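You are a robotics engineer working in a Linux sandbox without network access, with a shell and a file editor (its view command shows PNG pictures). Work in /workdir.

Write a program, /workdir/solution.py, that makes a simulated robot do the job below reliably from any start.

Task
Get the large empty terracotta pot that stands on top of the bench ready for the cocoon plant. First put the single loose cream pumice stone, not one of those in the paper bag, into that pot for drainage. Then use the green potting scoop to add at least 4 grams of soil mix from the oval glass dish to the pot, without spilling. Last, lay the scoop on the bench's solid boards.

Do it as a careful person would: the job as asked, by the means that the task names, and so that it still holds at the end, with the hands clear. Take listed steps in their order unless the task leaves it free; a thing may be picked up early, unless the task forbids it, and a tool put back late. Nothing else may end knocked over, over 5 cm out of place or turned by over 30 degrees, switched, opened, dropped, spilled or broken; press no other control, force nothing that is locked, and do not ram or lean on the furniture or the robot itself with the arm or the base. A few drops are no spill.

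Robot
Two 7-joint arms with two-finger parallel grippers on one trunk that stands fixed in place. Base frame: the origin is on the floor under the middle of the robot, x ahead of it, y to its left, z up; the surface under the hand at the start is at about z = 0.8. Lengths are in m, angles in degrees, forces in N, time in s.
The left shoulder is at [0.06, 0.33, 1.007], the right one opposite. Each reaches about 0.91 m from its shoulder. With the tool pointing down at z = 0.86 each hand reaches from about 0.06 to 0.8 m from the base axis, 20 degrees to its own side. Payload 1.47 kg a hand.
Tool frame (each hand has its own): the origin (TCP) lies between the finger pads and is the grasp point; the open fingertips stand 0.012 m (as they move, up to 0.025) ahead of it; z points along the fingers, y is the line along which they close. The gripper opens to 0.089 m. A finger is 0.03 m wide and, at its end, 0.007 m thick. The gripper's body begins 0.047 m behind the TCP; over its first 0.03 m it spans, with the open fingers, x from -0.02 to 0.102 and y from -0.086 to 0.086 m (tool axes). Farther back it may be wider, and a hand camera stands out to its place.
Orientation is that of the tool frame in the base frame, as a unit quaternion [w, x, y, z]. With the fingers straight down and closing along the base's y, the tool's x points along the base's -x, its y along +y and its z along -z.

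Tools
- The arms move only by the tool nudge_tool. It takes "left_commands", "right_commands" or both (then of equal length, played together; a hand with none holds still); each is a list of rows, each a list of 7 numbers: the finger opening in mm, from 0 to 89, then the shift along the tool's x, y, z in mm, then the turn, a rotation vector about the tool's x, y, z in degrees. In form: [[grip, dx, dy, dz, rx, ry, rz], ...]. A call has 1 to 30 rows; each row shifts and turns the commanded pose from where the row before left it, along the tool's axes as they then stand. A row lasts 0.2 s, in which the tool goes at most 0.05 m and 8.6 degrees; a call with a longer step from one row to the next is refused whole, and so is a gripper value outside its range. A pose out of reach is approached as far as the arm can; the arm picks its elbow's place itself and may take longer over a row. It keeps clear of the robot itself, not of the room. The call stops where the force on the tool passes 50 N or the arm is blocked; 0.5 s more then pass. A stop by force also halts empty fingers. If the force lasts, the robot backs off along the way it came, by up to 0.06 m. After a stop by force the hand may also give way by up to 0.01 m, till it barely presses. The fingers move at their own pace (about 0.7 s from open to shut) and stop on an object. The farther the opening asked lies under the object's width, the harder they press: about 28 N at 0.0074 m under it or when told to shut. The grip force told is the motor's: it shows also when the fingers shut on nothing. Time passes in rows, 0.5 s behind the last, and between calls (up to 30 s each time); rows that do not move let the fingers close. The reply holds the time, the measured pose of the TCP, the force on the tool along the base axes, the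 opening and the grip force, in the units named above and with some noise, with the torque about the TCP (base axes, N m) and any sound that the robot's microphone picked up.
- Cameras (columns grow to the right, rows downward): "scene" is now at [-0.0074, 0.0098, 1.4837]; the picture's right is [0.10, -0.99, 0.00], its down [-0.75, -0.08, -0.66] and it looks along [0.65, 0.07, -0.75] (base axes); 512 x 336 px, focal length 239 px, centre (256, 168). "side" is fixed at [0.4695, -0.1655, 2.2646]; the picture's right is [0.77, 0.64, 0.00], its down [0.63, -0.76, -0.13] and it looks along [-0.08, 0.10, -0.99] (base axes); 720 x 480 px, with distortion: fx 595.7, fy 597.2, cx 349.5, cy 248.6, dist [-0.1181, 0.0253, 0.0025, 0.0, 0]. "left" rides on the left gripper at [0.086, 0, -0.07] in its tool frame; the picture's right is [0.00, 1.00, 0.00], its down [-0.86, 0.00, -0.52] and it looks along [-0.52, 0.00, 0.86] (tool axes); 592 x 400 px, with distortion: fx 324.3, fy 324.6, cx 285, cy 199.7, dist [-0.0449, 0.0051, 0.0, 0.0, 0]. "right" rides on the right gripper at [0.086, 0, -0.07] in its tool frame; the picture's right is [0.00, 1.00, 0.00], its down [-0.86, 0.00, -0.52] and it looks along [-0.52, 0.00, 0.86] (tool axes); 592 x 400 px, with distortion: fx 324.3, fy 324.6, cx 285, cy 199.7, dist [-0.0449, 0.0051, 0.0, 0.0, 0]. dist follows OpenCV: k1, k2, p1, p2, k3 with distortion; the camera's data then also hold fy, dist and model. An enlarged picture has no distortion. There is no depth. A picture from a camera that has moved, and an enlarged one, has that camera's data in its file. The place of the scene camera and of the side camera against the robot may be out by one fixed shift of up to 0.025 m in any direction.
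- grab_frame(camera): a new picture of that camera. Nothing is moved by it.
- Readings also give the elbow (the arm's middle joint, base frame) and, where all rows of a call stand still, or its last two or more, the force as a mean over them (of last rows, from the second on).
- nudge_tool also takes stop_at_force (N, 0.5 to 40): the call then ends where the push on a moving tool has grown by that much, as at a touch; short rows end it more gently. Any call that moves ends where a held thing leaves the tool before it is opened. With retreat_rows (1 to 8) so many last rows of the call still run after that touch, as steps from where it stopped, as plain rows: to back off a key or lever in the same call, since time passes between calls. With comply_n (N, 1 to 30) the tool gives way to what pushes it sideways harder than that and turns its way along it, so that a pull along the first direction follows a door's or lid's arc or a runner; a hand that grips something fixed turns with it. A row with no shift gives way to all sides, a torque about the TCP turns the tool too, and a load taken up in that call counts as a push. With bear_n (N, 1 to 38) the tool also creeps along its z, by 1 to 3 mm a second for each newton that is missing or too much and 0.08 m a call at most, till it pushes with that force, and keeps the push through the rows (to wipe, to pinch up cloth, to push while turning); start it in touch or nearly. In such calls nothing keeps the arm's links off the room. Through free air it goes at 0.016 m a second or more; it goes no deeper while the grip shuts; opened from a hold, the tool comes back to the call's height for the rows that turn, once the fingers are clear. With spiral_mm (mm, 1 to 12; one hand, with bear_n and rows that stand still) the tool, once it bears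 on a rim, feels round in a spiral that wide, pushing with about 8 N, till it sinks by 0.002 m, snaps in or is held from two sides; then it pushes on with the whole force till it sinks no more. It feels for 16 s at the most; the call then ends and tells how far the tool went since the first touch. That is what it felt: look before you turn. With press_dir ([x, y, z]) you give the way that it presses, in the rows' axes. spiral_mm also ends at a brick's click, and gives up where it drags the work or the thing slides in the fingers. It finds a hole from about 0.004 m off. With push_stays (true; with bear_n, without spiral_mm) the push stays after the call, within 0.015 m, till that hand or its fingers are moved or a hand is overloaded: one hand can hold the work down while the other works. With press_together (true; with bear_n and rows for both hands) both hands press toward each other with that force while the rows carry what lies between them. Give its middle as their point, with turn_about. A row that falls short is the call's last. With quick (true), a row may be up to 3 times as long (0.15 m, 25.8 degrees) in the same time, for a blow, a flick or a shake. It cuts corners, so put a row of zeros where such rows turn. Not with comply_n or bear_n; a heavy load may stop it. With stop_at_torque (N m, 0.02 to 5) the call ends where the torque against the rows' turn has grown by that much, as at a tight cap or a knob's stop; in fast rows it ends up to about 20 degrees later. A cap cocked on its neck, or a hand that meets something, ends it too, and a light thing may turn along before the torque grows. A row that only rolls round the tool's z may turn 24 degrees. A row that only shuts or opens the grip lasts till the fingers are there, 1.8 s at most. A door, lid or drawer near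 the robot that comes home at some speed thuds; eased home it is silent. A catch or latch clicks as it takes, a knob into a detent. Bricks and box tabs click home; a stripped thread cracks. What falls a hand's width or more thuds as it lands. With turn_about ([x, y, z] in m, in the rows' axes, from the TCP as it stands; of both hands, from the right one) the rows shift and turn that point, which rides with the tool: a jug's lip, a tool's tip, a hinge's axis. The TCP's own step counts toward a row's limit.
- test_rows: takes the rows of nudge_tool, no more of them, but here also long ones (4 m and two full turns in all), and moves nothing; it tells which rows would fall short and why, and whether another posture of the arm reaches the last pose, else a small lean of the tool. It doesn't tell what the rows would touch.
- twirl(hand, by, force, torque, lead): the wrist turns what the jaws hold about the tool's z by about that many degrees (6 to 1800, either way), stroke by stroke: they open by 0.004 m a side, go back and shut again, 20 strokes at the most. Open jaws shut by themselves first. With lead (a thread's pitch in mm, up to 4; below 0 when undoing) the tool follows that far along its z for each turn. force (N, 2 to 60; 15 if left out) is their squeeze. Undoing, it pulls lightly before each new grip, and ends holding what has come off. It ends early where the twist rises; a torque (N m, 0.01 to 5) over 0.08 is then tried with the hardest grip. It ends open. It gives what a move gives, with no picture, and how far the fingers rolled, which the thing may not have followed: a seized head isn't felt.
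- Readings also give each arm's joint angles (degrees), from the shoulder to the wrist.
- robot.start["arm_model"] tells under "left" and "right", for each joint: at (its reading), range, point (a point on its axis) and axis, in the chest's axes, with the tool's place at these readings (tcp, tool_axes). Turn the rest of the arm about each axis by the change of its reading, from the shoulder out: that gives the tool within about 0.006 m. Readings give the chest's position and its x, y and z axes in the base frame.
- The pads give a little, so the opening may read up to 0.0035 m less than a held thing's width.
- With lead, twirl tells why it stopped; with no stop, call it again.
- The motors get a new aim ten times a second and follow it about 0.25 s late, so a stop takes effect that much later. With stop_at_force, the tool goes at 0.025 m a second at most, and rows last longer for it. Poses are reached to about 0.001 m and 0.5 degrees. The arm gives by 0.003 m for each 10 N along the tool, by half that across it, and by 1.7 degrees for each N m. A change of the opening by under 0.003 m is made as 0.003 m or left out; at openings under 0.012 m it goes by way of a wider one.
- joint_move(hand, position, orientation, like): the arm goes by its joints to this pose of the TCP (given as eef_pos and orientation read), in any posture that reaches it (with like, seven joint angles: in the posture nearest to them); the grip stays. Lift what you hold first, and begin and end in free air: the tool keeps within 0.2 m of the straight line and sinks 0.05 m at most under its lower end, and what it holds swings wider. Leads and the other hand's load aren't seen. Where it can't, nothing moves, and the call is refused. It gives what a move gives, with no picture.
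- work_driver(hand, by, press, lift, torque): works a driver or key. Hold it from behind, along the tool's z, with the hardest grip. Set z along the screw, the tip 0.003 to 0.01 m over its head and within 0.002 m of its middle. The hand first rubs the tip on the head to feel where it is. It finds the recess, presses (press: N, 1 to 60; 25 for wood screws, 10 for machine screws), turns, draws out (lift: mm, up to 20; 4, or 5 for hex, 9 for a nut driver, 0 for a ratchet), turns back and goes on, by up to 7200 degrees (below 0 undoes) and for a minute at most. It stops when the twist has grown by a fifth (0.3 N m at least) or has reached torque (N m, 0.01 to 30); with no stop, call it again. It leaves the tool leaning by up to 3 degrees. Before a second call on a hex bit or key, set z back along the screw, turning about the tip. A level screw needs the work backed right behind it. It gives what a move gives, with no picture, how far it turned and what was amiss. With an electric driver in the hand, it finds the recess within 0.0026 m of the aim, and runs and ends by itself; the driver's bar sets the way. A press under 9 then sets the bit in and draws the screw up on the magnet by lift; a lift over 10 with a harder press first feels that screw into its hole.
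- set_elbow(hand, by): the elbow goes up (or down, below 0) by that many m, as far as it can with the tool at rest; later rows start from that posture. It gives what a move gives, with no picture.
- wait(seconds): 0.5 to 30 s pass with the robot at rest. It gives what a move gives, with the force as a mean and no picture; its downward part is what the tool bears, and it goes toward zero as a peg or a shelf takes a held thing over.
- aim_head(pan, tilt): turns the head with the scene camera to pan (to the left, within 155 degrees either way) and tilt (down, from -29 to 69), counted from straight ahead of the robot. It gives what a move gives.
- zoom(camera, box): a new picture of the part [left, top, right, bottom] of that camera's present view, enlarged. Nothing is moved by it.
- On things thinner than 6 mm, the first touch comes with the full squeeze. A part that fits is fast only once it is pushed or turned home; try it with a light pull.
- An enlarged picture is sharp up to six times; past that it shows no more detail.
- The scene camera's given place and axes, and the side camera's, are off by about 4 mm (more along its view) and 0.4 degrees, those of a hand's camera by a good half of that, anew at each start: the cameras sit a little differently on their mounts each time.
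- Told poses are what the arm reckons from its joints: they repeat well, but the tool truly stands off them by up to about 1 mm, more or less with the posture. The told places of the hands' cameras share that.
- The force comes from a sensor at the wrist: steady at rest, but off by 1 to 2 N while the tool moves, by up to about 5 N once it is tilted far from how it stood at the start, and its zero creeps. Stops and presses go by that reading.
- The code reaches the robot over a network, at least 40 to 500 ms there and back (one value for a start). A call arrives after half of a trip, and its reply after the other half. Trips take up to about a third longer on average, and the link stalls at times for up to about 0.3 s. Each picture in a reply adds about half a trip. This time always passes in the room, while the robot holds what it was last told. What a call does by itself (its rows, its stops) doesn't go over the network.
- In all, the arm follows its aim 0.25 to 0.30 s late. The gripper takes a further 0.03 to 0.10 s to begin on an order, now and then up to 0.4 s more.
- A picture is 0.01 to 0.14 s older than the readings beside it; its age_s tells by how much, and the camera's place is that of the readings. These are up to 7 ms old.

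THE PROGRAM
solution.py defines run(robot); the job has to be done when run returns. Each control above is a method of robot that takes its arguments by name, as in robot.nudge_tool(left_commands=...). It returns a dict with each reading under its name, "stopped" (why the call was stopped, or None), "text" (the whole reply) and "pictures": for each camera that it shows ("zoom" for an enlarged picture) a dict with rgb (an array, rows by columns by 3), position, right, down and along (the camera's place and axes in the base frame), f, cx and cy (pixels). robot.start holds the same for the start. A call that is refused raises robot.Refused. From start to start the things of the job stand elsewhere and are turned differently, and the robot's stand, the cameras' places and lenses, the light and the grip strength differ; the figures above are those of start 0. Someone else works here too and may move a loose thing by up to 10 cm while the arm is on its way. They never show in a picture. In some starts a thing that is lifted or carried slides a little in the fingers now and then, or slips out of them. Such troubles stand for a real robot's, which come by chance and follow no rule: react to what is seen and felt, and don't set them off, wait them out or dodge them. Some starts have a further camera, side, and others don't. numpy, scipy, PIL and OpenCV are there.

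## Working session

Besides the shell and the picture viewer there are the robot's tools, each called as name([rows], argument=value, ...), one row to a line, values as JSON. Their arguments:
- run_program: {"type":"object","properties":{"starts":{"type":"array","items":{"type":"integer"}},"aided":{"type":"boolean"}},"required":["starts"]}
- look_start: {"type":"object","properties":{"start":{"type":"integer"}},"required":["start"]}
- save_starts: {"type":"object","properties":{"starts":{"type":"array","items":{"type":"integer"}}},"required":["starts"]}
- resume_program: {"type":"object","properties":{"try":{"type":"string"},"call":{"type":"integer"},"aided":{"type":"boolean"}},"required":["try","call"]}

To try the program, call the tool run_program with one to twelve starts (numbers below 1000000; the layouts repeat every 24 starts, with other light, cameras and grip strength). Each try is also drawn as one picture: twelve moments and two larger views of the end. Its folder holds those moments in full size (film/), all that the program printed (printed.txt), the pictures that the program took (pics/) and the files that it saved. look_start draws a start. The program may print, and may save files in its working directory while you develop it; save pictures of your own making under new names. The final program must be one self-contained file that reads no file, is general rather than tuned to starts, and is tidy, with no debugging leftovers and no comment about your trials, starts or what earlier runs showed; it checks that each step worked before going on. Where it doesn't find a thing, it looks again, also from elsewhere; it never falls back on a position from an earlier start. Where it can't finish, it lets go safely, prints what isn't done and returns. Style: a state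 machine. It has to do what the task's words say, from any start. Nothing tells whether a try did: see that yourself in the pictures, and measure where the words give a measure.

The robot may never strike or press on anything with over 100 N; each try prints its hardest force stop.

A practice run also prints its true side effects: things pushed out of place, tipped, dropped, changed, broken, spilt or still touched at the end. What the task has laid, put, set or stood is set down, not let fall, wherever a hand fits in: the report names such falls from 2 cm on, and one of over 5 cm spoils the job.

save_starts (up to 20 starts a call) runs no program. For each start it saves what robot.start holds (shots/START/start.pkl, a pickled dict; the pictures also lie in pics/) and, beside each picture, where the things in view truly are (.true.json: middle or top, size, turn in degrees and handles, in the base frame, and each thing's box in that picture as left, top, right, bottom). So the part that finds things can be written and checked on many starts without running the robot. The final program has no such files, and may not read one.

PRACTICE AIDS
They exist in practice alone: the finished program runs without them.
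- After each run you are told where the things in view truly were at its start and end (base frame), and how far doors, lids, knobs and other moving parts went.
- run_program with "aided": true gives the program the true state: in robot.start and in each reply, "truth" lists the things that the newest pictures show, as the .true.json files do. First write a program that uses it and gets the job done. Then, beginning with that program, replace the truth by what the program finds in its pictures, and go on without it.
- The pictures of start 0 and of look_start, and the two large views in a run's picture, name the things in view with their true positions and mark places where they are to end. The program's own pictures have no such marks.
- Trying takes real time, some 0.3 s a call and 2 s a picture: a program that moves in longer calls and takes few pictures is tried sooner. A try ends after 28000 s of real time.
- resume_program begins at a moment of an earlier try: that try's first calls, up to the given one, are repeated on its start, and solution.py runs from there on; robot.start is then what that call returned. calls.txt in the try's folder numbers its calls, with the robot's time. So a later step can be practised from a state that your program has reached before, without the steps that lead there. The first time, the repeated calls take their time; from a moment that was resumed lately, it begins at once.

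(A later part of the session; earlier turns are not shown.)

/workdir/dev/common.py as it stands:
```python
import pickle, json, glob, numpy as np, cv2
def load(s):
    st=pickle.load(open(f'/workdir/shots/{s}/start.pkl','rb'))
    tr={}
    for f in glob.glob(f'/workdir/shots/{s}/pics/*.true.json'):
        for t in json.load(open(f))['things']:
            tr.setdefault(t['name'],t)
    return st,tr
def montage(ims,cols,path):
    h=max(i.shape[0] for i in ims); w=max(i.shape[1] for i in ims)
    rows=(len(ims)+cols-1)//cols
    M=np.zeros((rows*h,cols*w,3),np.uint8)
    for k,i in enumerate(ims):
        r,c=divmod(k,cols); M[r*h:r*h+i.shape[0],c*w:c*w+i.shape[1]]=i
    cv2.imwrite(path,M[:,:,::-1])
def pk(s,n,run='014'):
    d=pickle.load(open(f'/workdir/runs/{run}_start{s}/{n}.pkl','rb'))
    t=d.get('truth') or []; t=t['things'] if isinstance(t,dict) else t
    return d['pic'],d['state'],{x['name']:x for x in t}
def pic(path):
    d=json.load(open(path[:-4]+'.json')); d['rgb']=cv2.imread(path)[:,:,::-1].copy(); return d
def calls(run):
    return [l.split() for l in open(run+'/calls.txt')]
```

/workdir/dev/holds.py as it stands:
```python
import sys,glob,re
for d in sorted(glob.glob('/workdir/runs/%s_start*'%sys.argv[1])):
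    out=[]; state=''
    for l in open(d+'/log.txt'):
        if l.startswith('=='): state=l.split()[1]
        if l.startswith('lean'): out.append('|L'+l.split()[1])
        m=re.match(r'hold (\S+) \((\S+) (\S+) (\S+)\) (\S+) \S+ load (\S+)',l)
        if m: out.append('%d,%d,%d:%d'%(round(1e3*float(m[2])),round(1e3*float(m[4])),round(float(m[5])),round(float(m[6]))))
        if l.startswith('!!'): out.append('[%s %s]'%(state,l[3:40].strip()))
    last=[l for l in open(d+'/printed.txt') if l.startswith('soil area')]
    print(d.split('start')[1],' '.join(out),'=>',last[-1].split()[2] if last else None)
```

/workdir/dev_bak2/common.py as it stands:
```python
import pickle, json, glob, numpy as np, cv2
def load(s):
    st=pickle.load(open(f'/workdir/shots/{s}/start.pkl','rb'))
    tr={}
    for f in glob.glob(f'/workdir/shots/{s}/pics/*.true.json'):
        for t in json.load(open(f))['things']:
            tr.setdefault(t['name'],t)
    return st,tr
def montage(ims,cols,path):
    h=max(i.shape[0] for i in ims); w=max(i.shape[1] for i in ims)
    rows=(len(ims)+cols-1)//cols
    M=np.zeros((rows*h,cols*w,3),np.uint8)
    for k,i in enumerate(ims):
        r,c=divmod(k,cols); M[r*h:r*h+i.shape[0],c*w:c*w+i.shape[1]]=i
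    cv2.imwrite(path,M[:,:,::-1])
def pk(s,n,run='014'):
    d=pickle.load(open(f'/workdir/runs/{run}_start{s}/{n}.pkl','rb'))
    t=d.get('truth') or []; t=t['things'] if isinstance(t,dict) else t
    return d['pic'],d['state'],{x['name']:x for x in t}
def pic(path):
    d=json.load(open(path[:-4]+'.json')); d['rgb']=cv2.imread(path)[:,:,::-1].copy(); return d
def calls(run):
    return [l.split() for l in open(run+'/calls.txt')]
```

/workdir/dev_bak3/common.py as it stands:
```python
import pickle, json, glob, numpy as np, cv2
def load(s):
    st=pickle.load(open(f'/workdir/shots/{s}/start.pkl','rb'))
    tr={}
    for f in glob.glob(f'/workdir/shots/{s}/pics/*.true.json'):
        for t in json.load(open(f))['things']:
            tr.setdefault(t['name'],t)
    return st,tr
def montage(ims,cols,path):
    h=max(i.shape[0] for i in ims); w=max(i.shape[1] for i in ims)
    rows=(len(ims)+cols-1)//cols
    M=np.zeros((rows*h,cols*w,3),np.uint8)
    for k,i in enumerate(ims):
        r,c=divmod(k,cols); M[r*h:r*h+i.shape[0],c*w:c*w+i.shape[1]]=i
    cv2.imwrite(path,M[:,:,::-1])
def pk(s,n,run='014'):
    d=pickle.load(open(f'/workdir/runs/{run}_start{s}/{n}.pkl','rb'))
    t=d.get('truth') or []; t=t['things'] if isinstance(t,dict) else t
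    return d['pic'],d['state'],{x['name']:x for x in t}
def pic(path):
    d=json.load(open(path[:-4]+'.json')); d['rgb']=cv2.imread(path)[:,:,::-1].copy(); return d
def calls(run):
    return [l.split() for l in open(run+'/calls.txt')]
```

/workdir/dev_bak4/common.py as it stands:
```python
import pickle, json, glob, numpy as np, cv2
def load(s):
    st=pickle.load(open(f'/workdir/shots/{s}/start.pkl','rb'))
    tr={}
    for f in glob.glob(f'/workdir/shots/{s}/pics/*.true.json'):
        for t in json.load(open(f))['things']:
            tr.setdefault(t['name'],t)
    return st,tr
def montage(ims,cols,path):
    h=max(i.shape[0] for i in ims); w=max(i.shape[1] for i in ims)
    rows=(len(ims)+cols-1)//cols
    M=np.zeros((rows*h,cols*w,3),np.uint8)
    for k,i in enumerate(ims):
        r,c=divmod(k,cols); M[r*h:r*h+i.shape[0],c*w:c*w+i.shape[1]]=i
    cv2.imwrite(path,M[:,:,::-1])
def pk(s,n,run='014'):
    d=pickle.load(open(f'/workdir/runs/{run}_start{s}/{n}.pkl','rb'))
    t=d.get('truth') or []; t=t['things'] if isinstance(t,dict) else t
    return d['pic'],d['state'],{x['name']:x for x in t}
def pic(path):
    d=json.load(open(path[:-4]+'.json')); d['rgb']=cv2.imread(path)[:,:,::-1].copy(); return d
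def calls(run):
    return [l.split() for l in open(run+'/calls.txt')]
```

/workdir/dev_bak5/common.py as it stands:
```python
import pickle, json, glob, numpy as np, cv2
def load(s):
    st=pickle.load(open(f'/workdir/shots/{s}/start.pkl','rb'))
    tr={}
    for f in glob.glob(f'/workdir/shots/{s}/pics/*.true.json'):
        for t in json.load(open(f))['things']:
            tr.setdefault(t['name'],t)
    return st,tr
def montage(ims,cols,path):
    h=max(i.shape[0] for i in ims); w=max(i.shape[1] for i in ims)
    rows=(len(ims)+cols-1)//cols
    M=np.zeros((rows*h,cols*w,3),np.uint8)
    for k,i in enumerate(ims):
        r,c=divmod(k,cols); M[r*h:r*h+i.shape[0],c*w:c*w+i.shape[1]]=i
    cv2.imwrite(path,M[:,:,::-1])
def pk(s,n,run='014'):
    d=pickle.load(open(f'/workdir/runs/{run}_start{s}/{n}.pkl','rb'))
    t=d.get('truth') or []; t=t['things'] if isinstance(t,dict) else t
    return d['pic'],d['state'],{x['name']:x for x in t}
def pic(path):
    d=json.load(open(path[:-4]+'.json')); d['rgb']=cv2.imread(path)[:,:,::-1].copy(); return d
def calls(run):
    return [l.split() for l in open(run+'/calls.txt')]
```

run_program(starts=[329,336,343,344,361,364,389,390,391,394,192,194])

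```text
start 329: the program ran to its end; ended at 169 s after 95 calls; force stops 0; side effects: none; picture: runs/041_start329/film.png
truly, at the start (base frame, m): pumice stone middle [0.237, 0.481, 0.811], turned 87.0 degrees; large terracotta pot middle [0.34, -0.113, 0.849], turned 61.0 degrees; green potting scoop middle [0.456, -0.363, 0.804], turned -78.0 degrees; oval glass dish middle [0.39, 0.15, 0.826], turned -90.0 degrees; potting bench top [0.46, 0.1, 0.8], turned -90.0 degrees; cream glazed pot middle [0.575, -0.285, 0.858], turned -90.0 degrees; shrivelled leaf middle [0.543, -0.132, 0.803], turned -55.0 degrees; cocoon plant leaf middle [0.528, 0.022, 0.805], turned 40.0 degrees; cocoon plant leaf middle [0.583, 0.091, 0.805], turned -70.0 degrees; cocoon plant leaf middle [0.572, -0.053, 0.805], turned -140.0 degrees; sprung prong of the tweezer spoon middle [0.565, 0.311, 0.805], turned to -0.0 degrees (shut 0.0, open 15.0); tool drawer middle [0.416, 0.1, 0.705], slid to 0.0 (shut 0.0, open 0.32); tweezer spoon middle [0.581, 0.335, 0.805], turned 70.0 degrees; pebble cup middle [0.575, -0.445, 0.838], turned -90.0 degrees
truly, at the end (base frame, m): pumice stone middle [0.31, -0.112, 0.818], turned 122.0 degrees; large terracotta pot middle [0.34, -0.113, 0.849], turned 61.0 degrees; green potting scoop middle [0.443, -0.361, 0.804], turned 90.0 degrees; oval glass dish middle [0.39, 0.15, 0.826], turned -90.0 degrees; potting bench top [0.46, 0.1, 0.8], turned -90.0 degrees; lid middle [0.6, 0.655, 0.894], turned -90.0 degrees; pebble cup middle [0.575, -0.445, 0.838], turned -90.0 degrees; fertiliser jar middle [0.6, 0.655, 0.849], turned -90.0 degrees; fertiliser saucer middle [0.625, 0.49, 0.809], turned -90.0 degrees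; cream glazed pot middle [0.575, -0.285, 0.858], turned -90.0 degrees; tweezer spoon middle [0.581, 0.335, 0.805], turned 70.0 degrees; pot saucer middle [0.575, -0.66, 0.81], turned -90.0 degrees; sprung prong of the tweezer spoon middle [0.565, 0.311, 0.805], turned to -0.0 degrees (shut 0.0, open 15.0); moisture meter middle [0.675, -0.618, 0.813], turned -90.0 degrees
truly, parts that move: sprung prong of the tweezer spoon turns from 0 (shut) to 15 (open) degrees: -0 at the start, -0 to -0 on the way, -0 at the end; tool drawer slides from 0 (shut) to 320 (open) mm: 0 at the start, 0 to 0 on the way, 0 at the end; label drawer slides from 0 (shut) to 320 (open) mm: 0 at the start, 0 to 0 on the way, 0 at the end; kitchen scale tare button slides from 0 (shut) to 2 (open) mm: -0 at the start, -0 to -0 on the way, -0 at the end; cloth drawer slides from 0 (shut) to 320 (open) mm: 0 at the start, 0 to 0 on the way, 0 at the end
soil area 29.7 poured 13.4 {'survey': 2}
Done: the stone and the soil mix are in the pot, and the scoop lies on the bench.

start 336: the program ran to its end; ended at 161 s after 95 calls; force stops 0; side effects: none; picture: runs/041_start336/film.png
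truly, at the start (base frame, m): pumice stone middle [0.36, 0.382, 0.811], turned -6.0 degrees; large terracotta pot middle [0.388, -0.229, 0.849], turned -116.0 degrees; green potting scoop middle [0.402, -0.37, 0.804], turned 9.0 degrees; oval glass dish middle [0.39, 0.1, 0.826], turned -90.0 degrees; potting bench top [0.46, 0.05, 0.8], turned -90.0 degrees; cream glazed pot middle [0.575, -0.335, 0.858], turned -90.0 degrees; cocoon plant leaf middle [0.528, -0.028, 0.805], turned 40.0 degrees; cocoon plant leaf middle [0.583, 0.041, 0.805], turned -70.0 degrees; shrivelled leaf middle [0.543, -0.182, 0.803], turned -55.0 degrees; sprung prong of the tweezer spoon middle [0.565, 0.261, 0.805], turned to -0.0 degrees (shut 0.0, open 15.0); pebble cup middle [0.575, -0.495, 0.838], turned -90.0 degrees; cocoon plant leaf middle [0.572, -0.103, 0.805], turned -140.0 degrees; tool drawer middle [0.416, 0.05, 0.705], slid to 0.0 (shut 0.0, open 0.32); tweezer spoon middle [0.581, 0.285, 0.805], turned 70.0 degrees
truly, at the end (base frame, m): pumice stone middle [0.367, -0.243, 0.818], turned -111.0 degrees; large terracotta pot middle [0.388, -0.229, 0.849], turned -116.0 degrees; green potting scoop middle [0.404, -0.414, 0.804], turned 60.0 degrees; oval glass dish middle [0.39, 0.1, 0.826], turned -90.0 degrees; potting bench top [0.46, 0.05, 0.8], turned -90.0 degrees; lid middle [0.6, 0.605, 0.894], turned -90.0 degrees; pebble cup middle [0.575, -0.495, 0.838], turned -90.0 degrees; fertiliser jar middle [0.6, 0.605, 0.849], turned -90.0 degrees; cream glazed pot middle [0.575, -0.335, 0.858], turned -90.0 degrees; fertiliser saucer middle [0.625, 0.44, 0.809], turned -90.0 degrees; kitchen scale tare button middle [0.509, 0.74, 0.819], slid to -0.0 (shut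 0.0, open 0.002); moisture meter middle [0.675, -0.668, 0.813], turned -90.0 degrees; tweezer spoon middle [0.581, 0.285, 0.805], turned 70.0 degrees; pot saucer middle [0.575, -0.71, 0.81], turned -90.0 degrees; sprung prong of the tweezer spoon middle [0.565, 0.261, 0.805], turned to -0.0 degrees (shut 0.0, open 15.0)
truly, parts that move: sprung prong of the tweezer spoon turns from 0 (shut) to 15 (open) degrees: -0 at the start, -0 to -0 on the way, -0 at the end; tool drawer slides from 0 (shut) to 320 (open) mm: 0 at the start, 0 to 0 on the way, 0 at the end; cloth drawer slides from 0 (shut) to 320 (open) mm: 0 at the start, 0 to 0 on the way, 0 at the end; kitchen scale tare button slides from 0 (shut) to 2 (open) mm: -0 at the start, -0 to -0 on the way, -0 at the end; label drawer slides from 0 (shut) to 320 (open) mm: 0 at the start, 0 to 0 on the way, 0 at the end
soil area 29.2 poured 12.5 {'survey': 2}
Done: the stone and the soil mix are in the pot, and the scoop lies on the bench.

start 343: the program ran to its end; ended at 154 s after 85 calls; force stops 0; side effects: none; picture: runs/041_start343/film.png
truly, at the start (base frame, m): pumice stone middle [0.336, 0.402, 0.811], turned -177.0 degrees; large terracotta pot middle [0.387, -0.175, 0.849], turned 113.0 degrees; green potting scoop middle [0.453, -0.373, 0.804], turned 50.0 degrees; oval glass dish middle [0.44, 0.15, 0.826], turned -90.0 degrees; potting bench top [0.51, 0.1, 0.8], turned -90.0 degrees; cocoon plant leaf middle [0.578, 0.023, 0.805], turned 40.0 degrees; cocoon plant leaf middle [0.633, 0.091, 0.805], turned -70.0 degrees
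truly, at the end (base frame, m): pumice stone middle [0.409, -0.162, 0.815], turned 88.0 degrees; large terracotta pot middle [0.387, -0.175, 0.849], turned 113.0 degrees; green potting scoop middle [0.454, -0.404, 0.804], turned 30.0 degrees; oval glass dish middle [0.44, 0.15, 0.826], turned -90.0 degrees; potting bench top [0.51, 0.1, 0.8], turned -90.0 degrees; lid middle [0.65, 0.655, 0.894], turned -90.0 degrees; pebble cup middle [0.625, -0.445, 0.838], turned -90.0 degrees; fertiliser jar middle [0.65, 0.655, 0.849], turned -90.0 degrees; cream glazed pot middle [0.625, -0.285, 0.858], turned -90.0 degrees; fertiliser saucer middle [0.675, 0.49, 0.809], turned -90.0 degrees; pot saucer middle [0.625, -0.66, 0.81], turned -90.0 degrees; tweezer spoon middle [0.631, 0.335, 0.805], turned 70.0 degrees; sprung prong of the tweezer spoon middle [0.615, 0.311, 0.805], turned to -0.0 degrees (shut 0.0, open 15.0)
truly, parts that move: sprung prong of the tweezer spoon turns from 0 (shut) to 15 (open) degrees: -0 at the start, -0 to -0 on the way, -0 at the end; label drawer slides from 0 (shut) to 320 (open) mm: 0 at the start, 0 to 0 on the way, 0 at the end; tool drawer slides from 0 (shut) to 320 (open) mm: 0 at the start, 0 to 0 on the way, 0 at the end; kitchen scale tare button slides from 0 (shut) to 2 (open) mm: -0 at the start, -0 to -0 on the way, -0 at the end; cloth drawer slides from 0 (shut) to 320 (open) mm: 0 at the start, 0 to 0 on the way, 0 at the end
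soil area 28.6 poured 13.2 {'survey': 2}
Done: the stone and the soil mix are in the pot, and the scoop lies on the bench.

start 344: the program ran to its end; ended at 146 s after 86 calls; force stops 0; side effects: none; picture: runs/041_start344/film.png
truly, at the start (base frame, m): pumice stone middle [0.534, 0.436, 0.811], turned 17.0 degrees; large terracotta pot middle [0.4, -0.15, 0.849], turned -90.0 degrees; green potting scoop middle [0.4, -0.41, 0.804], turned -135.0 degrees; oval glass dish middle [0.368, 0.12, 0.826], turned 86.0 degrees; potting bench top [0.46, 0.05, 0.8], turned -90.0 degrees; cream glazed pot middle [0.575, -0.335, 0.858], turned -90.0 degrees; shrivelled leaf middle [0.543, -0.182, 0.803], turned -55.0 degrees; cocoon plant leaf middle [0.572, -0.103, 0.805], turned -140.0 degrees; pebble cup middle [0.575, -0.495, 0.838], turned -90.0 degrees; cocoon plant leaf middle [0.528, -0.028, 0.805], turned 40.0 degrees; cocoon plant leaf middle [0.583, 0.041, 0.805], turned -70.0 degrees; sprung prong of the tweezer spoon middle [0.565, 0.261, 0.805], turned to -0.0 degrees (shut 0.0, open 15.0)
truly, at the end (base frame, m): pumice stone middle [0.367, -0.139, 0.819], turned 173.0 degrees; large terracotta pot middle [0.4, -0.15, 0.849], turned -90.0 degrees; green potting scoop middle [0.401, -0.437, 0.804], turned 60.0 degrees; oval glass dish middle [0.368, 0.12, 0.826], turned 86.0 degrees; potting bench top [0.46, 0.05, 0.8], turned -90.0 degrees; lid middle [0.6, 0.605, 0.894], turned -90.0 degrees; pebble cup middle [0.575, -0.495, 0.838], turned -90.0 degrees; fertiliser jar middle [0.6, 0.605, 0.849], turned -90.0 degrees; cream glazed pot middle [0.575, -0.335, 0.858], turned -90.0 degrees; fertiliser saucer middle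 [0.625, 0.44, 0.809], turned -90.0 degrees; kitchen scale tare button middle [0.509, 0.74, 0.819], slid to -0.0 (shut 0.0, open 0.002); tweezer spoon middle [0.581, 0.285, 0.805], turned 70.0 degrees; moisture meter middle [0.675, -0.668, 0.813], turned -90.0 degrees; pot saucer middle [0.575, -0.71, 0.81], turned -90.0 degrees; sprung prong of the tweezer spoon middle [0.565, 0.261, 0.805], turned to -0.0 degrees (shut 0.0, open 15.0)
truly, parts that move: sprung prong of the tweezer spoon turns from 0 (shut) to 15 (open) degrees: -0 at the start, -0 to -0 on the way, -0 at the end; kitchen scale tare button slides from 0 (shut) to 2 (open) mm: -0 at the start, -0 to -0 on the way, -0 at the end; tool drawer slides from 0 (shut) to 320 (open) mm: 0 at the start, 0 to 0 on the way, 0 at the end; label drawer slides from 0 (shut) to 320 (open) mm: 0 at the start, 0 to 0 on the way, 0 at the end; cloth drawer slides from 0 (shut) to 320 (open) mm: 0 at the start, 0 to 0 on the way, 0 at the end
soil area 28.9 poured 15.3 {'survey': 2}
Done: the stone and the soil mix are in the pot, and the scoop lies on the bench.

start 361: the program ran to its end; ended at 162 s after 96 calls; force stops 0; side effects: none; picture: runs/041_start361/film.png
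truly, at the start (base frame, m): pumice stone middle [0.357, 0.313, 0.811], turned -39.0 degrees; large terracotta pot middle [0.408, -0.222, 0.849], turned 143.0 degrees; green potting scoop middle [0.343, -0.392, 0.804], turned -148.0 degrees; oval glass dish middle [0.361, 0.105, 0.826], turned -88.0 degrees; potting bench top [0.46, 0.05, 0.8], turned -90.0 degrees; cocoon plant leaf middle [0.528, -0.028, 0.805], turned 40.0 degrees; cream glazed pot middle [0.575, -0.335, 0.858], turned -90.0 degrees; shrivelled leaf middle [0.543, -0.182, 0.803], turned -55.0 degrees; cocoon plant leaf middle [0.583, 0.041, 0.805], turned -70.0 degrees; cocoon plant leaf middle [0.572, -0.103, 0.805], turned -140.0 degrees
truly, at the end (base frame, m): pumice stone middle [0.407, -0.225, 0.817], turned -65.0 degrees; large terracotta pot middle [0.408, -0.222, 0.849], turned 143.0 degrees; green potting scoop middle [0.375, -0.416, 0.804], turned 60.0 degrees; oval glass dish middle [0.361, 0.105, 0.826], turned -88.0 degrees; potting bench top [0.46, 0.05, 0.8], turned -90.0 degrees; lid middle [0.6, 0.605, 0.894], turned -90.0 degrees; pebble cup middle [0.575, -0.495, 0.838], turned -90.0 degrees; fertiliser jar middle [0.6, 0.605, 0.849], turned -90.0 degrees; cream glazed pot middle [0.575, -0.335, 0.858], turned -90.0 degrees; fertiliser saucer middle [0.625, 0.44, 0.809], turned -90.0 degrees; kitchen scale tare button middle [0.509, 0.74, 0.819], slid to -0.0 (shut 0.0, open 0.002); moisture meter middle [0.675, -0.668, 0.813], turned -90.0 degrees; tweezer spoon middle [0.581, 0.285, 0.805], turned 70.0 degrees; pot saucer middle [0.575, -0.71, 0.81], turned -90.0 degrees; sprung prong of the tweezer spoon middle [0.565, 0.261, 0.805], turned to -0.0 degrees (shut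 0.0, open 15.0)
truly, parts that move: kitchen scale tare button slides from 0 (shut) to 2 (open) mm: -0 at the start, -0 to -0 on the way, -0 at the end; sprung prong of the tweezer spoon turns from 0 (shut) to 15 (open) degrees: -0 at the start, -0 to -0 on the way, -0 at the end; tool drawer slides from 0 (shut) to 320 (open) mm: 0 at the start, 0 to 0 on the way, 0 at the end; label drawer slides from 0 (shut) to 320 (open) mm: 0 at the start, 0 to 0 on the way, 0 at the end; cloth drawer slides from 0 (shut) to 320 (open) mm: 0 at the start, 0 to 0 on the way, 0 at the end
soil area 39.9 poured 16.1 {'survey': 2}
Done: the stone and the soil mix are in the pot, and the scoop lies on the bench.

start 364: the program ran to its end; ended at 204 s after 122 calls; force stops 0; side effects: none; picture: runs/041_start364/film.png
truly, at the start (base frame, m): pumice stone middle [0.514, 0.363, 0.811], turned 177.0 degrees; large terracotta pot middle [0.418, -0.123, 0.849], turned -176.0 degrees; green potting scoop middle [0.348, -0.296, 0.804], turned 154.0 degrees; oval glass dish middle [0.398, 0.137, 0.826], turned -90.0 degrees; potting bench top [0.51, 0.05, 0.8], turned -90.0 degrees; shrivelled leaf middle [0.593, -0.182, 0.803], turned -55.0 degrees; cocoon plant leaf middle [0.578, -0.028, 0.805], turned 40.0 degrees; cocoon plant leaf middle [0.622, -0.103, 0.805], turned -140.0 degrees; cream glazed pot middle [0.625, -0.335, 0.858], turned -90.0 degrees
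truly, at the end (base frame, m): pumice stone middle [0.448, -0.111, 0.815], turned 122.0 degrees; large terracotta pot middle [0.418, -0.123, 0.849], turned -176.0 degrees; green potting scoop middle [0.383, -0.355, 0.804], turned 60.0 degrees; oval glass dish middle [0.398, 0.137, 0.826], turned -90.0 degrees; potting bench top [0.51, 0.05, 0.8], turned -90.0 degrees; lid middle [0.65, 0.605, 0.894], turned -90.0 degrees; pebble cup middle [0.625, -0.495, 0.838], turned -90.0 degrees; fertiliser jar middle [0.65, 0.605, 0.849], turned -90.0 degrees; cream glazed pot middle [0.625, -0.335, 0.858], turned -90.0 degrees; fertiliser saucer middle [0.675, 0.44, 0.809], turned -90.0 degrees; kitchen scale tare button middle [0.559, 0.74, 0.819], slid to -0.0 (shut 0.0, open 0.002)
truly, parts that move: kitchen scale tare button slides from 0 (shut) to 2 (open) mm: -0 at the start, -0 to -0 on the way, -0 at the end; tool drawer slides from 0 (shut) to 320 (open) mm: 0 at the start, 0 to 0 on the way, 0 at the end; sprung prong of the tweezer spoon turns from 0 (shut) to 15 (open) degrees: -0 at the start, -0 to -0 on the way, -0 at the end; label drawer slides from 0 (shut) to 320 (open) mm: 0 at the start, 0 to 0 on the way, 0 at the end; cloth drawer slides from 0 (shut) to 320 (open) mm: 0 at the start, 0 to 0 on the way, 0 at the end
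pick_scoop: the right hand lost what it held
lay_scoop: the right hand lost what it held
soil area 36.4 poured 11.4 {'survey': 4, 'pick_scoop': 3, 'recover': 2, 'lay_scoop': 2}
Done: the stone and the soil mix are in the pot, and the scoop lies on the bench.

start 389: the program ran to its end; ended at 143 s after 85 calls; force stops 0; side effects: none; picture: runs/041_start389/film.png
truly, at the start (base frame, m): pumice stone middle [0.286, 0.346, 0.811], turned 179.0 degrees; large terracotta pot middle [0.359, -0.159, 0.849], turned 82.0 degrees; green potting scoop middle [0.329, -0.382, 0.804], turned 8.0 degrees; oval glass dish middle [0.324, 0.122, 0.826], turned -104.0 degrees; potting bench top [0.46, 0.05, 0.8], turned -90.0 degrees; cocoon plant leaf middle [0.528, -0.027, 0.805], turned 40.0 degrees; cocoon plant leaf middle [0.583, 0.041, 0.805], turned -70.0 degrees
truly, at the end (base frame, m): pumice stone middle [0.391, -0.147, 0.815], turned 143.0 degrees; large terracotta pot middle [0.359, -0.159, 0.849], turned 82.0 degrees; green potting scoop middle [0.328, -0.398, 0.804], turned 61.0 degrees; oval glass dish middle [0.324, 0.122, 0.826], turned -104.0 degrees; potting bench top [0.46, 0.05, 0.8], turned -90.0 degrees; lid middle [0.6, 0.605, 0.894], turned -90.0 degrees; pebble cup middle [0.575, -0.495, 0.838], turned -90.0 degrees; fertiliser jar middle [0.6, 0.605, 0.849], turned -90.0 degrees; cream glazed pot middle [0.575, -0.335, 0.858], turned -90.0 degrees; fertiliser saucer middle [0.625, 0.44, 0.809], turned -90.0 degrees; kitchen scale tare button middle [0.509, 0.74, 0.819], slid to -0.0 (shut 0.0, open 0.002); moisture meter middle [0.675, -0.668, 0.813], turned -90.0 degrees; tweezer spoon middle [0.581, 0.285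, 0.805], turned 70.0 degrees; pot saucer middle [0.575, -0.71, 0.81], turned -90.0 degrees; sprung prong of the tweezer spoon middle [0.565, 0.261, 0.805], turned to -0.0 degrees (shut 0.0, open 15.0)
truly, parts that move: sprung prong of the tweezer spoon turns from 0 (shut) to 15 (open) degrees: -0 at the start, -0 to -0 on the way, -0 at the end; kitchen scale tare button slides from 0 (shut) to 2 (open) mm: -0 at the start, -0 to -0 on the way, -0 at the end; label drawer slides from 0 (shut) to 320 (open) mm: 0 at the start, 0 to 0 on the way, 0 at the end; tool drawer slides from 0 (shut) to 320 (open) mm: 0 at the start, 0 to 0 on the way, 0 at the end; cloth drawer slides from 0 (shut) to 320 (open) mm: 0 at the start, 0 to 0 on the way, 0 at the end
soil area 31.8 poured 13.7 {'survey': 2}
Done: the stone and the soil mix are in the pot, and the scoop lies on the bench.

start 390: the program ran to its end; ended at 177 s after 96 calls; force stops 0; side effects: none; picture: runs/041_start390/film.png
truly, at the start (base frame, m): pumice stone middle [0.468, 0.358, 0.811], turned 89.0 degrees; large terracotta pot middle [0.471, -0.194, 0.849], turned -80.0 degrees; green potting scoop middle [0.395, -0.336, 0.804], turned -19.0 degrees; oval glass dish middle [0.369, 0.105, 0.826], turned -80.0 degrees; potting bench top [0.51, 0.05, 0.8], turned -90.0 degrees; cream glazed pot middle [0.625, -0.335, 0.858], turned -90.0 degrees; shrivelled leaf middle [0.593, -0.182, 0.803], turned -55.0 degrees; cocoon plant leaf middle [0.578, -0.028, 0.805], turned 40.0 degrees; cocoon plant leaf middle [0.633, 0.041, 0.805], turned -70.0 degrees; cocoon plant leaf middle [0.622, -0.103, 0.805], turned -140.0 degrees; pebble cup middle [0.625, -0.495, 0.838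], turned -90.0 degrees; sprung prong of the tweezer spoon middle [0.615, 0.261, 0.805], turned to -0.0 degrees (shut 0.0, open 15.0)
truly, at the end (base frame, m): pumice stone middle [0.473, -0.196, 0.817], turned 6.0 degrees; large terracotta pot middle [0.471, -0.194, 0.849], turned -80.0 degrees; green potting scoop middle [0.396, -0.337, 0.804], turned 120.0 degrees; oval glass dish middle [0.369, 0.105, 0.826], turned -80.0 degrees; potting bench top [0.51, 0.05, 0.8], turned -90.0 degrees; lid middle [0.65, 0.605, 0.894], turned -90.0 degrees; pebble cup middle [0.625, -0.495, 0.838], turned -90.0 degrees; fertiliser jar middle [0.65, 0.605, 0.849], turned -90.0 degrees; cream glazed pot middle [0.625, -0.335, 0.858], turned -90.0 degrees; fertiliser saucer middle [0.675, 0.44, 0.809], turned -90.0 degrees; kitchen scale tare button middle [0.559, 0.74, 0.819], slid to -0.0 (shut 0.0, open 0.002)
truly, parts that move: sprung prong of the tweezer spoon turns from 0 (shut) to 15 (open) degrees: -0 at the start, -0 to -0 on the way, -0 at the end; kitchen scale tare button slides from 0 (shut) to 2 (open) mm: -0 at the start, -0 to -0 on the way, -0 at the end; label drawer slides from 0 (shut) to 320 (open) mm: 0 at the start, 0 to 0 on the way, 0 at the end; tool drawer slides from 0 (shut) to 320 (open) mm: 0 at the start, 0 to 0 on the way, 0 at the end; cloth drawer slides from 0 (shut) to 320 (open) mm: 0 at the start, 0 to 0 on the way, 0 at the end
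soil area 25.9 poured 12.8 {'survey': 2}
Done: the stone and the soil mix are in the pot, and the scoop lies on the bench.

start 391: the program ran to its end; ended at 141 s after 85 calls; force stops 0; side effects: none; picture: runs/041_start391/film.png
truly, at the start (base frame, m): pumice stone middle [0.337, 0.402, 0.811], turned -177.0 degrees; large terracotta pot middle [0.387, -0.175, 0.849], turned 113.0 degrees; green potting scoop middle [0.453, -0.374, 0.804], turned 50.0 degrees; oval glass dish middle [0.44, 0.15, 0.826], turned -90.0 degrees; potting bench top [0.51, 0.1, 0.8], turned -90.0 degrees; cocoon plant leaf middle [0.578, 0.022, 0.805], turned 40.0 degrees; cocoon plant leaf middle [0.633, 0.091, 0.805], turned -70.0 degrees
truly, at the end (base frame, m): pumice stone middle [0.403, -0.17, 0.818], turned 82.0 degrees; large terracotta pot middle [0.387, -0.175, 0.849], turned 113.0 degrees; green potting scoop middle [0.452, -0.372, 0.804], turned 90.0 degrees; oval glass dish middle [0.44, 0.15, 0.826], turned -90.0 degrees; potting bench top [0.51, 0.1, 0.8], turned -90.0 degrees; lid middle [0.65, 0.655, 0.894], turned -90.0 degrees; pebble cup middle [0.625, -0.445, 0.838], turned -90.0 degrees; fertiliser jar middle [0.65, 0.655, 0.849], turned -90.0 degrees; cream glazed pot middle [0.625, -0.285, 0.858], turned -90.0 degrees; fertiliser saucer middle [0.675, 0.49, 0.809], turned -90.0 degrees; pot saucer middle [0.625, -0.66, 0.81], turned -90.0 degrees; tweezer spoon middle [0.631, 0.335, 0.805], turned 70.0 degrees; sprung prong of the tweezer spoon middle [0.615, 0.311, 0.805], turned to -0.0 degrees (shut 0.0, open 15.0)
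truly, parts that move: sprung prong of the tweezer spoon turns from 0 (shut) to 15 (open) degrees: -0 at the start, -0 to -0 on the way, -0 at the end; label drawer slides from 0 (shut) to 320 (open) mm: 0 at the start, 0 to 0 on the way, 0 at the end; tool drawer slides from 0 (shut) to 320 (open) mm: 0 at the start, 0 to 0 on the way, 0 at the end; kitchen scale tare button slides from 0 (shut) to 2 (open) mm: -0 at the start, -0 to -0 on the way, -0 at the end; cloth drawer slides from 0 (shut) to 320 (open) mm: 0 at the start, 0 to 0 on the way, 0 at the end
soil area 34.5 poured 13.5 {'survey': 2}
Done: the stone and the soil mix are in the pot, and the scoop lies on the bench.

start 394: the program ran to its end; ended at 214 s after 102 calls; force stops 0; side effects: none; picture: runs/041_start394/film.png
truly, at the start (base frame, m): pumice stone middle [0.52, 0.449, 0.811], turned -158.0 degrees; large terracotta pot middle [0.423, -0.209, 0.849], turned 23.0 degrees; green potting scoop middle [0.332, -0.459, 0.804], turned -97.0 degrees; oval glass dish middle [0.39, 0.05, 0.826], turned -90.0 degrees; potting bench top [0.46, 0.0, 0.8], turned -90.0 degrees; cocoon plant leaf middle [0.528, -0.078, 0.805], turned 40.0 degrees; cocoon plant leaf middle [0.583, -0.009, 0.805], turned -70.0 degrees; sprung prong of the tweezer spoon middle [0.565, 0.211, 0.805], turned to -0.0 degrees (shut 0.0, open 15.0); tool drawer middle [0.416, 0.0, 0.705], slid to 0.0 (shut 0.0, open 0.32); cocoon plant leaf middle [0.572, -0.153, 0.805], turned -140.0 degrees; tweezer spoon middle [0.581, 0.235, 0.805], turned 70.0 degrees; shrivelled leaf middle [0.543, -0.232, 0.803], turned -55.0 degrees
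truly, at the end (base frame, m): pumice stone middle [0.421, -0.18, 0.818], turned 98.0 degrees; large terracotta pot middle [0.423, -0.209, 0.849], turned 23.0 degrees; green potting scoop middle [0.332, -0.456, 0.804], turned 60.0 degrees; oval glass dish middle [0.39, 0.05, 0.826], turned -90.0 degrees; potting bench top [0.46, 0.0, 0.8], turned -90.0 degrees; lid middle [0.6, 0.555, 0.894], turned -90.0 degrees; pebble cup middle [0.575, -0.545, 0.838], turned -90.0 degrees; cream glazed pot middle [0.575, -0.385, 0.858], turned -90.0 degrees; fertiliser jar middle [0.6, 0.555, 0.849], turned -90.0 degrees; kitchen scale tare button middle [0.509, 0.69, 0.819], slid to -0.0 (shut 0.0, open 0.002); fertiliser saucer middle [0.625, 0.39, 0.809], turned -90.0 degrees; moisture meter middle [0.675, -0.718, 0.813], turned -90.0 degrees
truly, parts that move: sprung prong of the tweezer spoon turns from 0 (shut) to 15 (open) degrees: -0 at the start, -0 to -0 on the way, -0 at the end; tool drawer slides from 0 (shut) to 320 (open) mm: 0 at the start, 0 to 0 on the way, 0 at the end; kitchen scale tare button slides from 0 (shut) to 2 (open) mm: -0 at the start, -0 to -0 on the way, -0 at the end; label drawer slides from 0 (shut) to 320 (open) mm: 0 at the start, 0 to 0 on the way, 0 at the end; cloth drawer slides from 0 (shut) to 320 (open) mm: 0 at the start, 0 to 0 on the way, 0 at the end
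pick_scoop: the right hand lost what it held
soil area 27.7 poured 11.9 {'survey': 3, 'pick_scoop': 2}
Done: the stone and the soil mix are in the pot, and the scoop lies on the bench.

start 192: the program ran to its end; ended at 169 s after 85 calls; force stops 0; side effects: none; picture: runs/041_start192/film.png
truly, at the start (base frame, m): pumice stone middle [0.36, 0.382, 0.811], turned -6.0 degrees; large terracotta pot middle [0.388, -0.229, 0.849], turned -116.0 degrees; green potting scoop middle [0.402, -0.37, 0.804], turned 9.0 degrees; oval glass dish middle [0.39, 0.1, 0.826], turned -90.0 degrees; potting bench top [0.46, 0.05, 0.8], turned -90.0 degrees; cocoon plant leaf middle [0.528, -0.027, 0.805], turned 40.0 degrees; cocoon plant leaf middle [0.583, 0.041, 0.805], turned -70.0 degrees; sprung prong of the tweezer spoon middle [0.565, 0.261, 0.805], turned to -0.0 degrees (shut 0.0, open 15.0); tool drawer middle [0.416, 0.05, 0.705], slid to 0.0 (shut 0.0, open 0.32); cocoon plant leaf middle [0.572, -0.103, 0.805], turned -140.0 degrees; tweezer spoon middle [0.581, 0.285, 0.805], turned 70.0 degrees; cream glazed pot middle [0.575, -0.335, 0.858], turned -90.0 degrees; shrivelled leaf middle [0.543, -0.182, 0.803], turned -55.0 degrees
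truly, at the end (base frame, m): pumice stone middle [0.364, -0.247, 0.815], turned -8.0 degrees; large terracotta pot middle [0.388, -0.229, 0.849], turned -116.0 degrees; green potting scoop middle [0.416, -0.402, 0.804], turned 59.0 degrees; oval glass dish middle [0.39, 0.1, 0.826], turned -90.0 degrees; potting bench top [0.46, 0.05, 0.8], turned -90.0 degrees; lid middle [0.6, 0.605, 0.894], turned -90.0 degrees; pebble cup middle [0.575, -0.495, 0.838], turned -90.0 degrees; fertiliser jar middle [0.6, 0.605, 0.849], turned -90.0 degrees; cream glazed pot middle [0.575, -0.335, 0.858], turned -90.0 degrees; fertiliser saucer middle [0.625, 0.44, 0.809], turned -90.0 degrees; kitchen scale tare button middle [0.509, 0.74, 0.819], slid to -0.0 (shut 0.0, open 0.002); moisture meter middle [0.675, -0.668, 0.813], turned -90.0 degrees; tweezer spoon middle [0.581, 0.285, 0.805], turned 70.0 degrees; pot saucer middle [0.575, -0.71, 0.81], turned -90.0 degrees; sprung prong of the tweezer spoon middle [0.565, 0.261, 0.805], turned to -0.0 degrees (shut 0.0, open 15.0)
truly, parts that move: sprung prong of the tweezer spoon turns from 0 (shut) to 15 (open) degrees: -0 at the start, -0 to -0 on the way, -0 at the end; tool drawer slides from 0 (shut) to 320 (open) mm: 0 at the start, 0 to 0 on the way, 0 at the end; kitchen scale tare button slides from 0 (shut) to 2 (open) mm: -0 at the start, -0 to -0 on the way, -0 at the end; label drawer slides from 0 (shut) to 320 (open) mm: 0 at the start, 0 to 0 on the way, 0 at the end; cloth drawer slides from 0 (shut) to 320 (open) mm: 0 at the start, 0 to 0 on the way, 0 at the end
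soil area 37.0 poured 12.1 {'survey': 2}
Done: the stone and the soil mix are in the pot, and the scoop lies on the bench.

start 194: the program ran to its end; ended at 151 s after 85 calls; force stops 0; side effects: none; picture: runs/041_start194/film.png
truly, at the start (base frame, m): pumice stone middle [0.346, 0.275, 0.811], turned -63.0 degrees; large terracotta pot middle [0.45, -0.2, 0.849], turned -90.0 degrees; green potting scoop middle [0.341, -0.435, 0.804], turned -72.0 degrees; oval glass dish middle [0.44, 0.05, 0.826], turned -90.0 degrees; potting bench top [0.51, 0.0, 0.8], turned -90.0 degrees; cream glazed pot middle [0.625, -0.385, 0.858], turned -90.0 degrees; shrivelled leaf middle [0.593, -0.232, 0.803], turned -55.0 degrees; cocoon plant leaf middle [0.622, -0.153, 0.805], turned -140.0 degrees
truly, at the end (base frame, m): pumice stone middle [0.416, -0.209, 0.815], turned -91.0 degrees; large terracotta pot middle [0.45, -0.2, 0.849], turned -90.0 degrees; green potting scoop middle [0.369, -0.431, 0.804], turned 60.0 degrees; oval glass dish middle [0.44, 0.05, 0.826], turned -90.0 degrees; potting bench top [0.51, 0.0, 0.8], turned -90.0 degrees; lid middle [0.65, 0.555, 0.894], turned -90.0 degrees; pebble cup middle [0.625, -0.545, 0.838], turned -90.0 degrees; cream glazed pot middle [0.625, -0.385, 0.858], turned -90.0 degrees; fertiliser jar middle [0.65, 0.555, 0.849], turned -90.0 degrees; kitchen scale tare button middle [0.559, 0.69, 0.819], slid to -0.0 (shut 0.0, open 0.002); fertiliser saucer middle [0.675, 0.39, 0.809], turned -90.0 degrees
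truly, parts that move: kitchen scale tare button slides from 0 (shut) to 2 (open) mm: -0 at the start, -0 to -0 on the way, -0 at the end; tool drawer slides from 0 (shut) to 320 (open) mm: 0 at the start, 0 to 0 on the way, 0 at the end; sprung prong of the tweezer spoon turns from 0 (shut) to 15 (open) degrees: -0 at the start, -0 to -0 on the way, -0 at the end; label drawer slides from 0 (shut) to 320 (open) mm: 0 at the start, 0 to 0 on the way, 0 at the end; cloth drawer slides from 0 (shut) to 320 (open) mm: 0 at the start, 0 to 0 on the way, 0 at the end
soil area 28.2 poured 11.4 {'survey': 2}
Done: the stone and the soil mix are in the pot, and the scoop lies on the bench.
```

```bash
cd /workdir/dev; python holds.py 041
```

```text
192 |L6 3,15,1:0 3,16,0:11 3,17,1:12 2,16,2:12 -5,17,3:0 -4,17,1:0 => 37.0
194 |L6 -3,19,3:0 -2,18,2:11 -5,19,7:11 -4,19,9:11 -5,20,5:0 -5,22,4:0 => 28.2
329 |L26 -7,19,22:0 -6,18,23:10 -10,17,25:10 -9,16,26:10 -9,15,26:13 -8,15,26:13 -7,15,28:13 -8,16,28:0 -7,14,30:0 => 29.7
336 |L6 4,19,1:0 4,19,1:11 -1,19,4:11 -2,20,4:11 -1,20,4:12 -3,18,10:12 -2,18,12:12 -4,19,11:0 -4,19,10:0 => 29.2
343 |L6 -4,20,2:0 -4,20,2:12 -5,21,2:13 -5,19,8:13 -7,22,6:0 -6,20,7:0 => 28.6
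344 |L6 -5,17,3:0 -6,19,-1:14 -6,20,-1:15 -5,20,0:15 -6,20,2:0 -5,21,2:0 => 28.9
361 |L6 -4,19,3:0 -8,21,0:8 -8,21,0:9 -8,21,0:9 -7,20,3:15 -7,20,3:16 -6,20,4:16 -7,22,4:0 -7,22,2:0 => 39.9
364 |L6 [pick_scoop the right hand lost what it held] |LNone [lay_scoop the right hand lost what it held] |L6 1,16,2:0 2,15,1:11 2,15,2:11 -1,14,10:11 -4,16,7:0 -4,15,8:0 => 36.4
389 |L6 0,15,1:0 0,15,0:14 -6,16,5:13 -5,16,6:14 -6,19,4:0 -5,18,1:0 => 31.8
390 |L6 3,16,0:0 2,15,0:10 -2,15,6:10 -2,15,6:10 -3,16,6:12 -3,15,6:13 -2,16,7:13 -4,19,3:0 -3,17,4:0 => 25.9
391 |L6 -2,16,2:0 -3,15,2:13 -3,15,2:13 -4,15,7:14 -6,18,6:0 -5,15,7:0 => 34.5
394 |L6 [pick_scoop the right hand lost what it held] |L6 1,21,16:0 -6,20,14:11 -5,19,15:12 -5,19,16:12 -7,19,16:0 -13,18,16:0 => 27.7
```

```bash
cd /workdir/dev; cat q10.py; ls ../shots | wc -l; sed -n '/== pick_scoop/,/== dig/p' ../runs/041_start364/log.txt | grep -vE "joint t|left" | cut -c1-92 | head -64
```

```text
import sys,os,glob,re,importlib.util,pickle,types
from common import *
os.makedirs('/tmp/q',exist_ok=True); os.chdir('/tmp/q')
spec=importlib.util.spec_from_file_location('S','/workdir/solution.py'); S=importlib.util.module_from_spec(spec); spec.loader.exec_module(S)
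st,_=load(0)
cases=pickle.load(open('/workdir/dev/bench_cases.pkl','rb')); print(len(cases), cases[0][-1])
class H:
    width=0.0096
    def __init__(s,p): s.pose=p; s.way=[]
    def move(s,*ps,**k): s.way+=ps; s.pose=ps[-1]
res={};G={}
B={2:(.51,0),3:(.51,.05),4:(.51,.05),6:(.51,.05),7:(.51,.1),10:(.46,0),11:(.46,0),12:(.46,.1),14:(.51,.05),16:(.51,.1),17:(.46,.1),23:(.51,.05)}
if not os.path.exists('/workdir/dev/bench_cases2.pkl'):
    pots={c[0]%24:c[3] for c in cases}; more=[]
    for d in sorted(glob.glob('/workdir/runs/03[346]_*')):
        n=int(d.split('start')[1]); fs=sorted(glob.glob(d+'/pics/*_scene.png'))
        f=[x for x in fs if int(os.path.basename(x)[:3])>30][0]
        if n%24 not in pots: continue
        f=f if cases[0][1].endswith('.png') else f[:-4]
        v=S.View(pic(f)); sh=pots[n%24]-S.find_pot(v,S.WORK_MIDDLE,S.WORK_HALF); v.eye+=sh
        di=S.find_dish(v,S.WORK_MIDDLE,S.WORK_HALF); sc=S.find_scoop(v,S.WORK_MIDDLE,S.WORK_HALF)
        more.append((n,f,sh,pots[n%24],(di.p,di.R),(sc.p,sc.R),None))
    pickle.dump(more,open('/workdir/dev/bench_cases2.pkl','wb'))
cases+=pickle.load(open('/workdir/dev/bench_cases2.pkl','rb'))
for s,f,sh,pot,dish,scoop,cream in cases:
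    v=S.View(pic(f)); v.eye+=sh; dish=S.Pose(*dish); scoop=S.Pose(*scoop)
    things=[np.vstack([S.at_height(pot,S.BENCH_Z+z)+r*S.CIRCLE for z,r in S.POT_PROFILE]),np.vstack([dish.raised(dz).apply(S.CIRCLE*S.DISH_HALF_AXES) for dz in (-0.03,0.012)]),scoop.apply(S.SCOOP_OUTLINE)]
    j=S.Job(types.SimpleNamespace(start=st)); j.bench=S.Bench(v,things); j.pot=pot; j.dish=dish
    lean=j.digging_lean(scoop)
    if not lean: continue
    g=S.scoop_grasp(scoop,lean); h=H(g); j.lift(h,scoop.apply(S.SCOOP_OUTLINE)); p=h.way[1]
    c=np.r_[np.array(B.get(s%24,(.46,.05)))+[.115,-.385],0]
    def gap(p):
        pts=p.apply(S.hand_bulk(0.0096)); out=[]
        for cc,r,z in ((c,0.058,0.917),(c+[0,-0.16,0],0.047,0.877),(pot,0.063,0.898)):
            a=S.apart(pts,cc)-r; b=pts[:,2]-z
            out.append(np.where((a>0)|(b>0),np.hypot(np.maximum(a,0),np.maximum(b,0)),np.maximum(a,b)).min())
        return min(out)
    G.setdefault(s%24,[]).append((round(1000*gap(g)),lean))
    sft=p.p[0]-g.p[0]
    if sft>0.005: res.setdefault(s%24,[]).append((round(1000*gap(p)),round(100*sft)))
print(len(cases),'; '.join('%d: %s'%(k,sorted(res[k])[:3]) for k in sorted(res)))
print('grasp','; '.join('%d: %s'%(k,(min(G[k])[0],sorted({x[1] for x in G[k]}))) for k in sorted(G) if min(G[k])[0]<25 or min(x[1] for x in G[k])<26))
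64
== pick_scoop 54.6
lean 6
  nudge t 57.8 right (0.4401 -0.5004 1.16) w 0.0888 F (-0.1 0 -0.1) (4 -10 -24 95 -4 94 -20)
  nudge t 61.9 right (0.3589 -0.3029 1.028) w 0.0888 F (0.1 -0.5 0.4) (47 -38 -33 134 -15 84
scoop 0.9439 (0.35 -0.298 0.8112) 155
scoop at (0.3496 -0.2967 0.8112) 154.4
  nudge t 64.2 right (0.355 -0.2998 0.8972) w 0.034 F (-0.1 -0.2 0) (46 -32 -40 151 -19 61 -
scoop 0.9241 (0.3516 -0.2987 0.8112) 155
scoop at (0.3501 -0.2975 0.8112) 154.2
  nudge t 65.8 right (0.355 -0.2998 0.8577) w 0.034 F (-0.1 -0.1 -0.3) (47 -27 -44 155 -20 5
  nudge t 68.6 right (0.3554 -0.2993 0.8258) w 0.0336 F (0.1 -0.3 0.7) (50 -22 -48 158 -20 4
  nudge t 69.6 right (0.3558 -0.2995 0.8279) w 0.034 F (-0.1 0.1 -0.1) (50 -23 -48 157 -20 4
  nudge t 70.9 right (0.3558 -0.2995 0.8278) w 0.01 F (0 0 0.2) (50 -23 -48 157 -20 45 -135)
  nudge t 72.2 right (0.3551 -0.2995 0.8478) w 0.01 F (-0.1 -0.1 -0.2) (48 -26 -46 156 -20 5
inward (0.05 0 0)
!! the right hand lost what it held
== recover 74.1
  nudge t 75 right (0.4063 -0.2991 0.9603) w 0 F (-0.2 -0.2 0.2) (51 -27 -42 136 -15 70 -136
  nudge t 76.7 right (0.4064 -0.2992 0.9602) w 0.0888 F (0.1 0 0.1) (51 -27 -42 136 -15 70 -
== survey 76.7
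  nudge t 78 right (0.4065 -0.2988 1.05) w 0.0888 F (-0.4 -0.3 -0.3) (51 -29 -38 123 -13 84 
pot 0.9309 (0.4166 -0.1249 0.898)
dish 0.8781 (0.396 0.134 0.84) 90
scoop 0.902 (0.422 -0.306 0.8112) 155
== pick_scoop 81.2
lean None
== fetch_scoop 81.2
  nudge t 83.5 right (0.4398 -0.5001 1.16) w 0.0888 F (-0.1 0.1 0.2) (5 -10 -25 95 -4 94 -20
patch 38.18 (0.3873 -0.2901 0.84) 0.09 0.0191
patch 38.4 (0.385 -0.2951 0.84) 0.0902 0.0191
placed (0.4102 -0.3016 0.812) 153.6 4.043
fetch -0.003 -4 0.0097
  nudge t 88.8 right (0.3358 -0.3704 1.101) w 0.0336 F (0.1 0 0.3) (-6 -60 -2 147 -2 70 2) N
  nudge t 94 right (0.4098 -0.3018 0.9084) w 0.0336 F (-0.1 0 0.4) (44 -27 -37 149 -24 52 -1
  nudge t 99.4 right (0.4113 -0.3016 0.8258) w 0.0336 F (0 0.1 0.5) (47 -13 -44 155 -22 32 -
  nudge t 100.4 right (0.4109 -0.3019 0.8277) w 0.0336 F (0.1 -0.1 0.3) (47 -14 -43 155 -22 
  nudge t 101.7 right (0.411 -0.3017 0.8277) w 0.0096 F (-0.1 -0.1 0.1) (46 -14 -43 155 -22 
  nudge t 103 right (0.4108 -0.3015 0.8478) w 0.0096 F (0 -0.3 0) (45 -18 -41 154 -24 38 -13
inward (0 0 0)
  nudge t 105 right (0.4104 -0.3021 0.9773) w 0.0096 F (-0.1 0 0.7) (43 -32 -32 141 -22 65 -
== lay_scoop 105
carry (6.038 -36.59 -7.332 148.3 -9.015 68.46 -86.52)
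  nudge t 107.9 right (0.35 -0.3586 0.97) w 0.0096 F (0.2 0 0) (23 -39 -21 148 -18 71 -78) N
  nudge t 109.4 right (0.3509 -0.3583 0.8769) w 0.0012 F (0 0.1 0.3) (23 -31 -27 159 -22 52 
!! the right hand lost what it held
== recover 109.4
  nudge t 111.6 right (0.351 -0.3588 0.8782) w 0.0883 F (0 0 0.2) (23 -32 -27 159 -22 52 -76
== survey 111.6
  nudge t 113.5 right (0.3508 -0.3583 1.05) w 0.0883 F (-0.1 0 -0.2) (24 -40 -19 136 -16 84 
pot 0.9279 (0.4163 -0.1249 0.898)
dish 0.8769 (0.396 0.134 0.84) 90
scoop 0.8555 (0.356 -0.372 0.8112) 90
== pick_scoop 115.6
lean 6
  nudge t 118 right (0.4405 -0.5001 1.16) w 0.0883 F (0.1 -0.1 0.2) (4 -10 -25 95 -4 95 -20)
  nudge t 121.4 right (0.3563 -0.3777 1.028) w 0.0883 F (0.6 0.2 0.2) (2 -35 -12 137 -1 78 -
scoop 0.9123 (0.352 -0.368 0.8112) 90
scoop at (0.3518 -0.368 0.8112) 90.24
  nudge t 123.7 right (0.3522 -0.3734 0.8979) w 0.0336 F (0.4 -0.1 0.2) (2 -30 -15 156 -2 54
scoop 0.8979 (0.3518 -0.37 0.8112) 90
scoop at (0.3526 -0.3694 0.8112) 90.26
  nudge t 125.3 right (0.3525 -0.375 0.8579) w 0.0336 F (0.1 0 0.4) (3 -25 -16 160 -1 45 -10
  nudge t 128 right (0.353 -0.3752 0.8258) w 0.0336 F (0.1 -0.1 0.6) (4 -19 -17 162 0 38 -10
  nudge t 129 right (0.3529 -0.3752 0.8278) w 0.0336 F (0.1 0.1 0.2) (4 -20 -17 162 0 38 -10
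```

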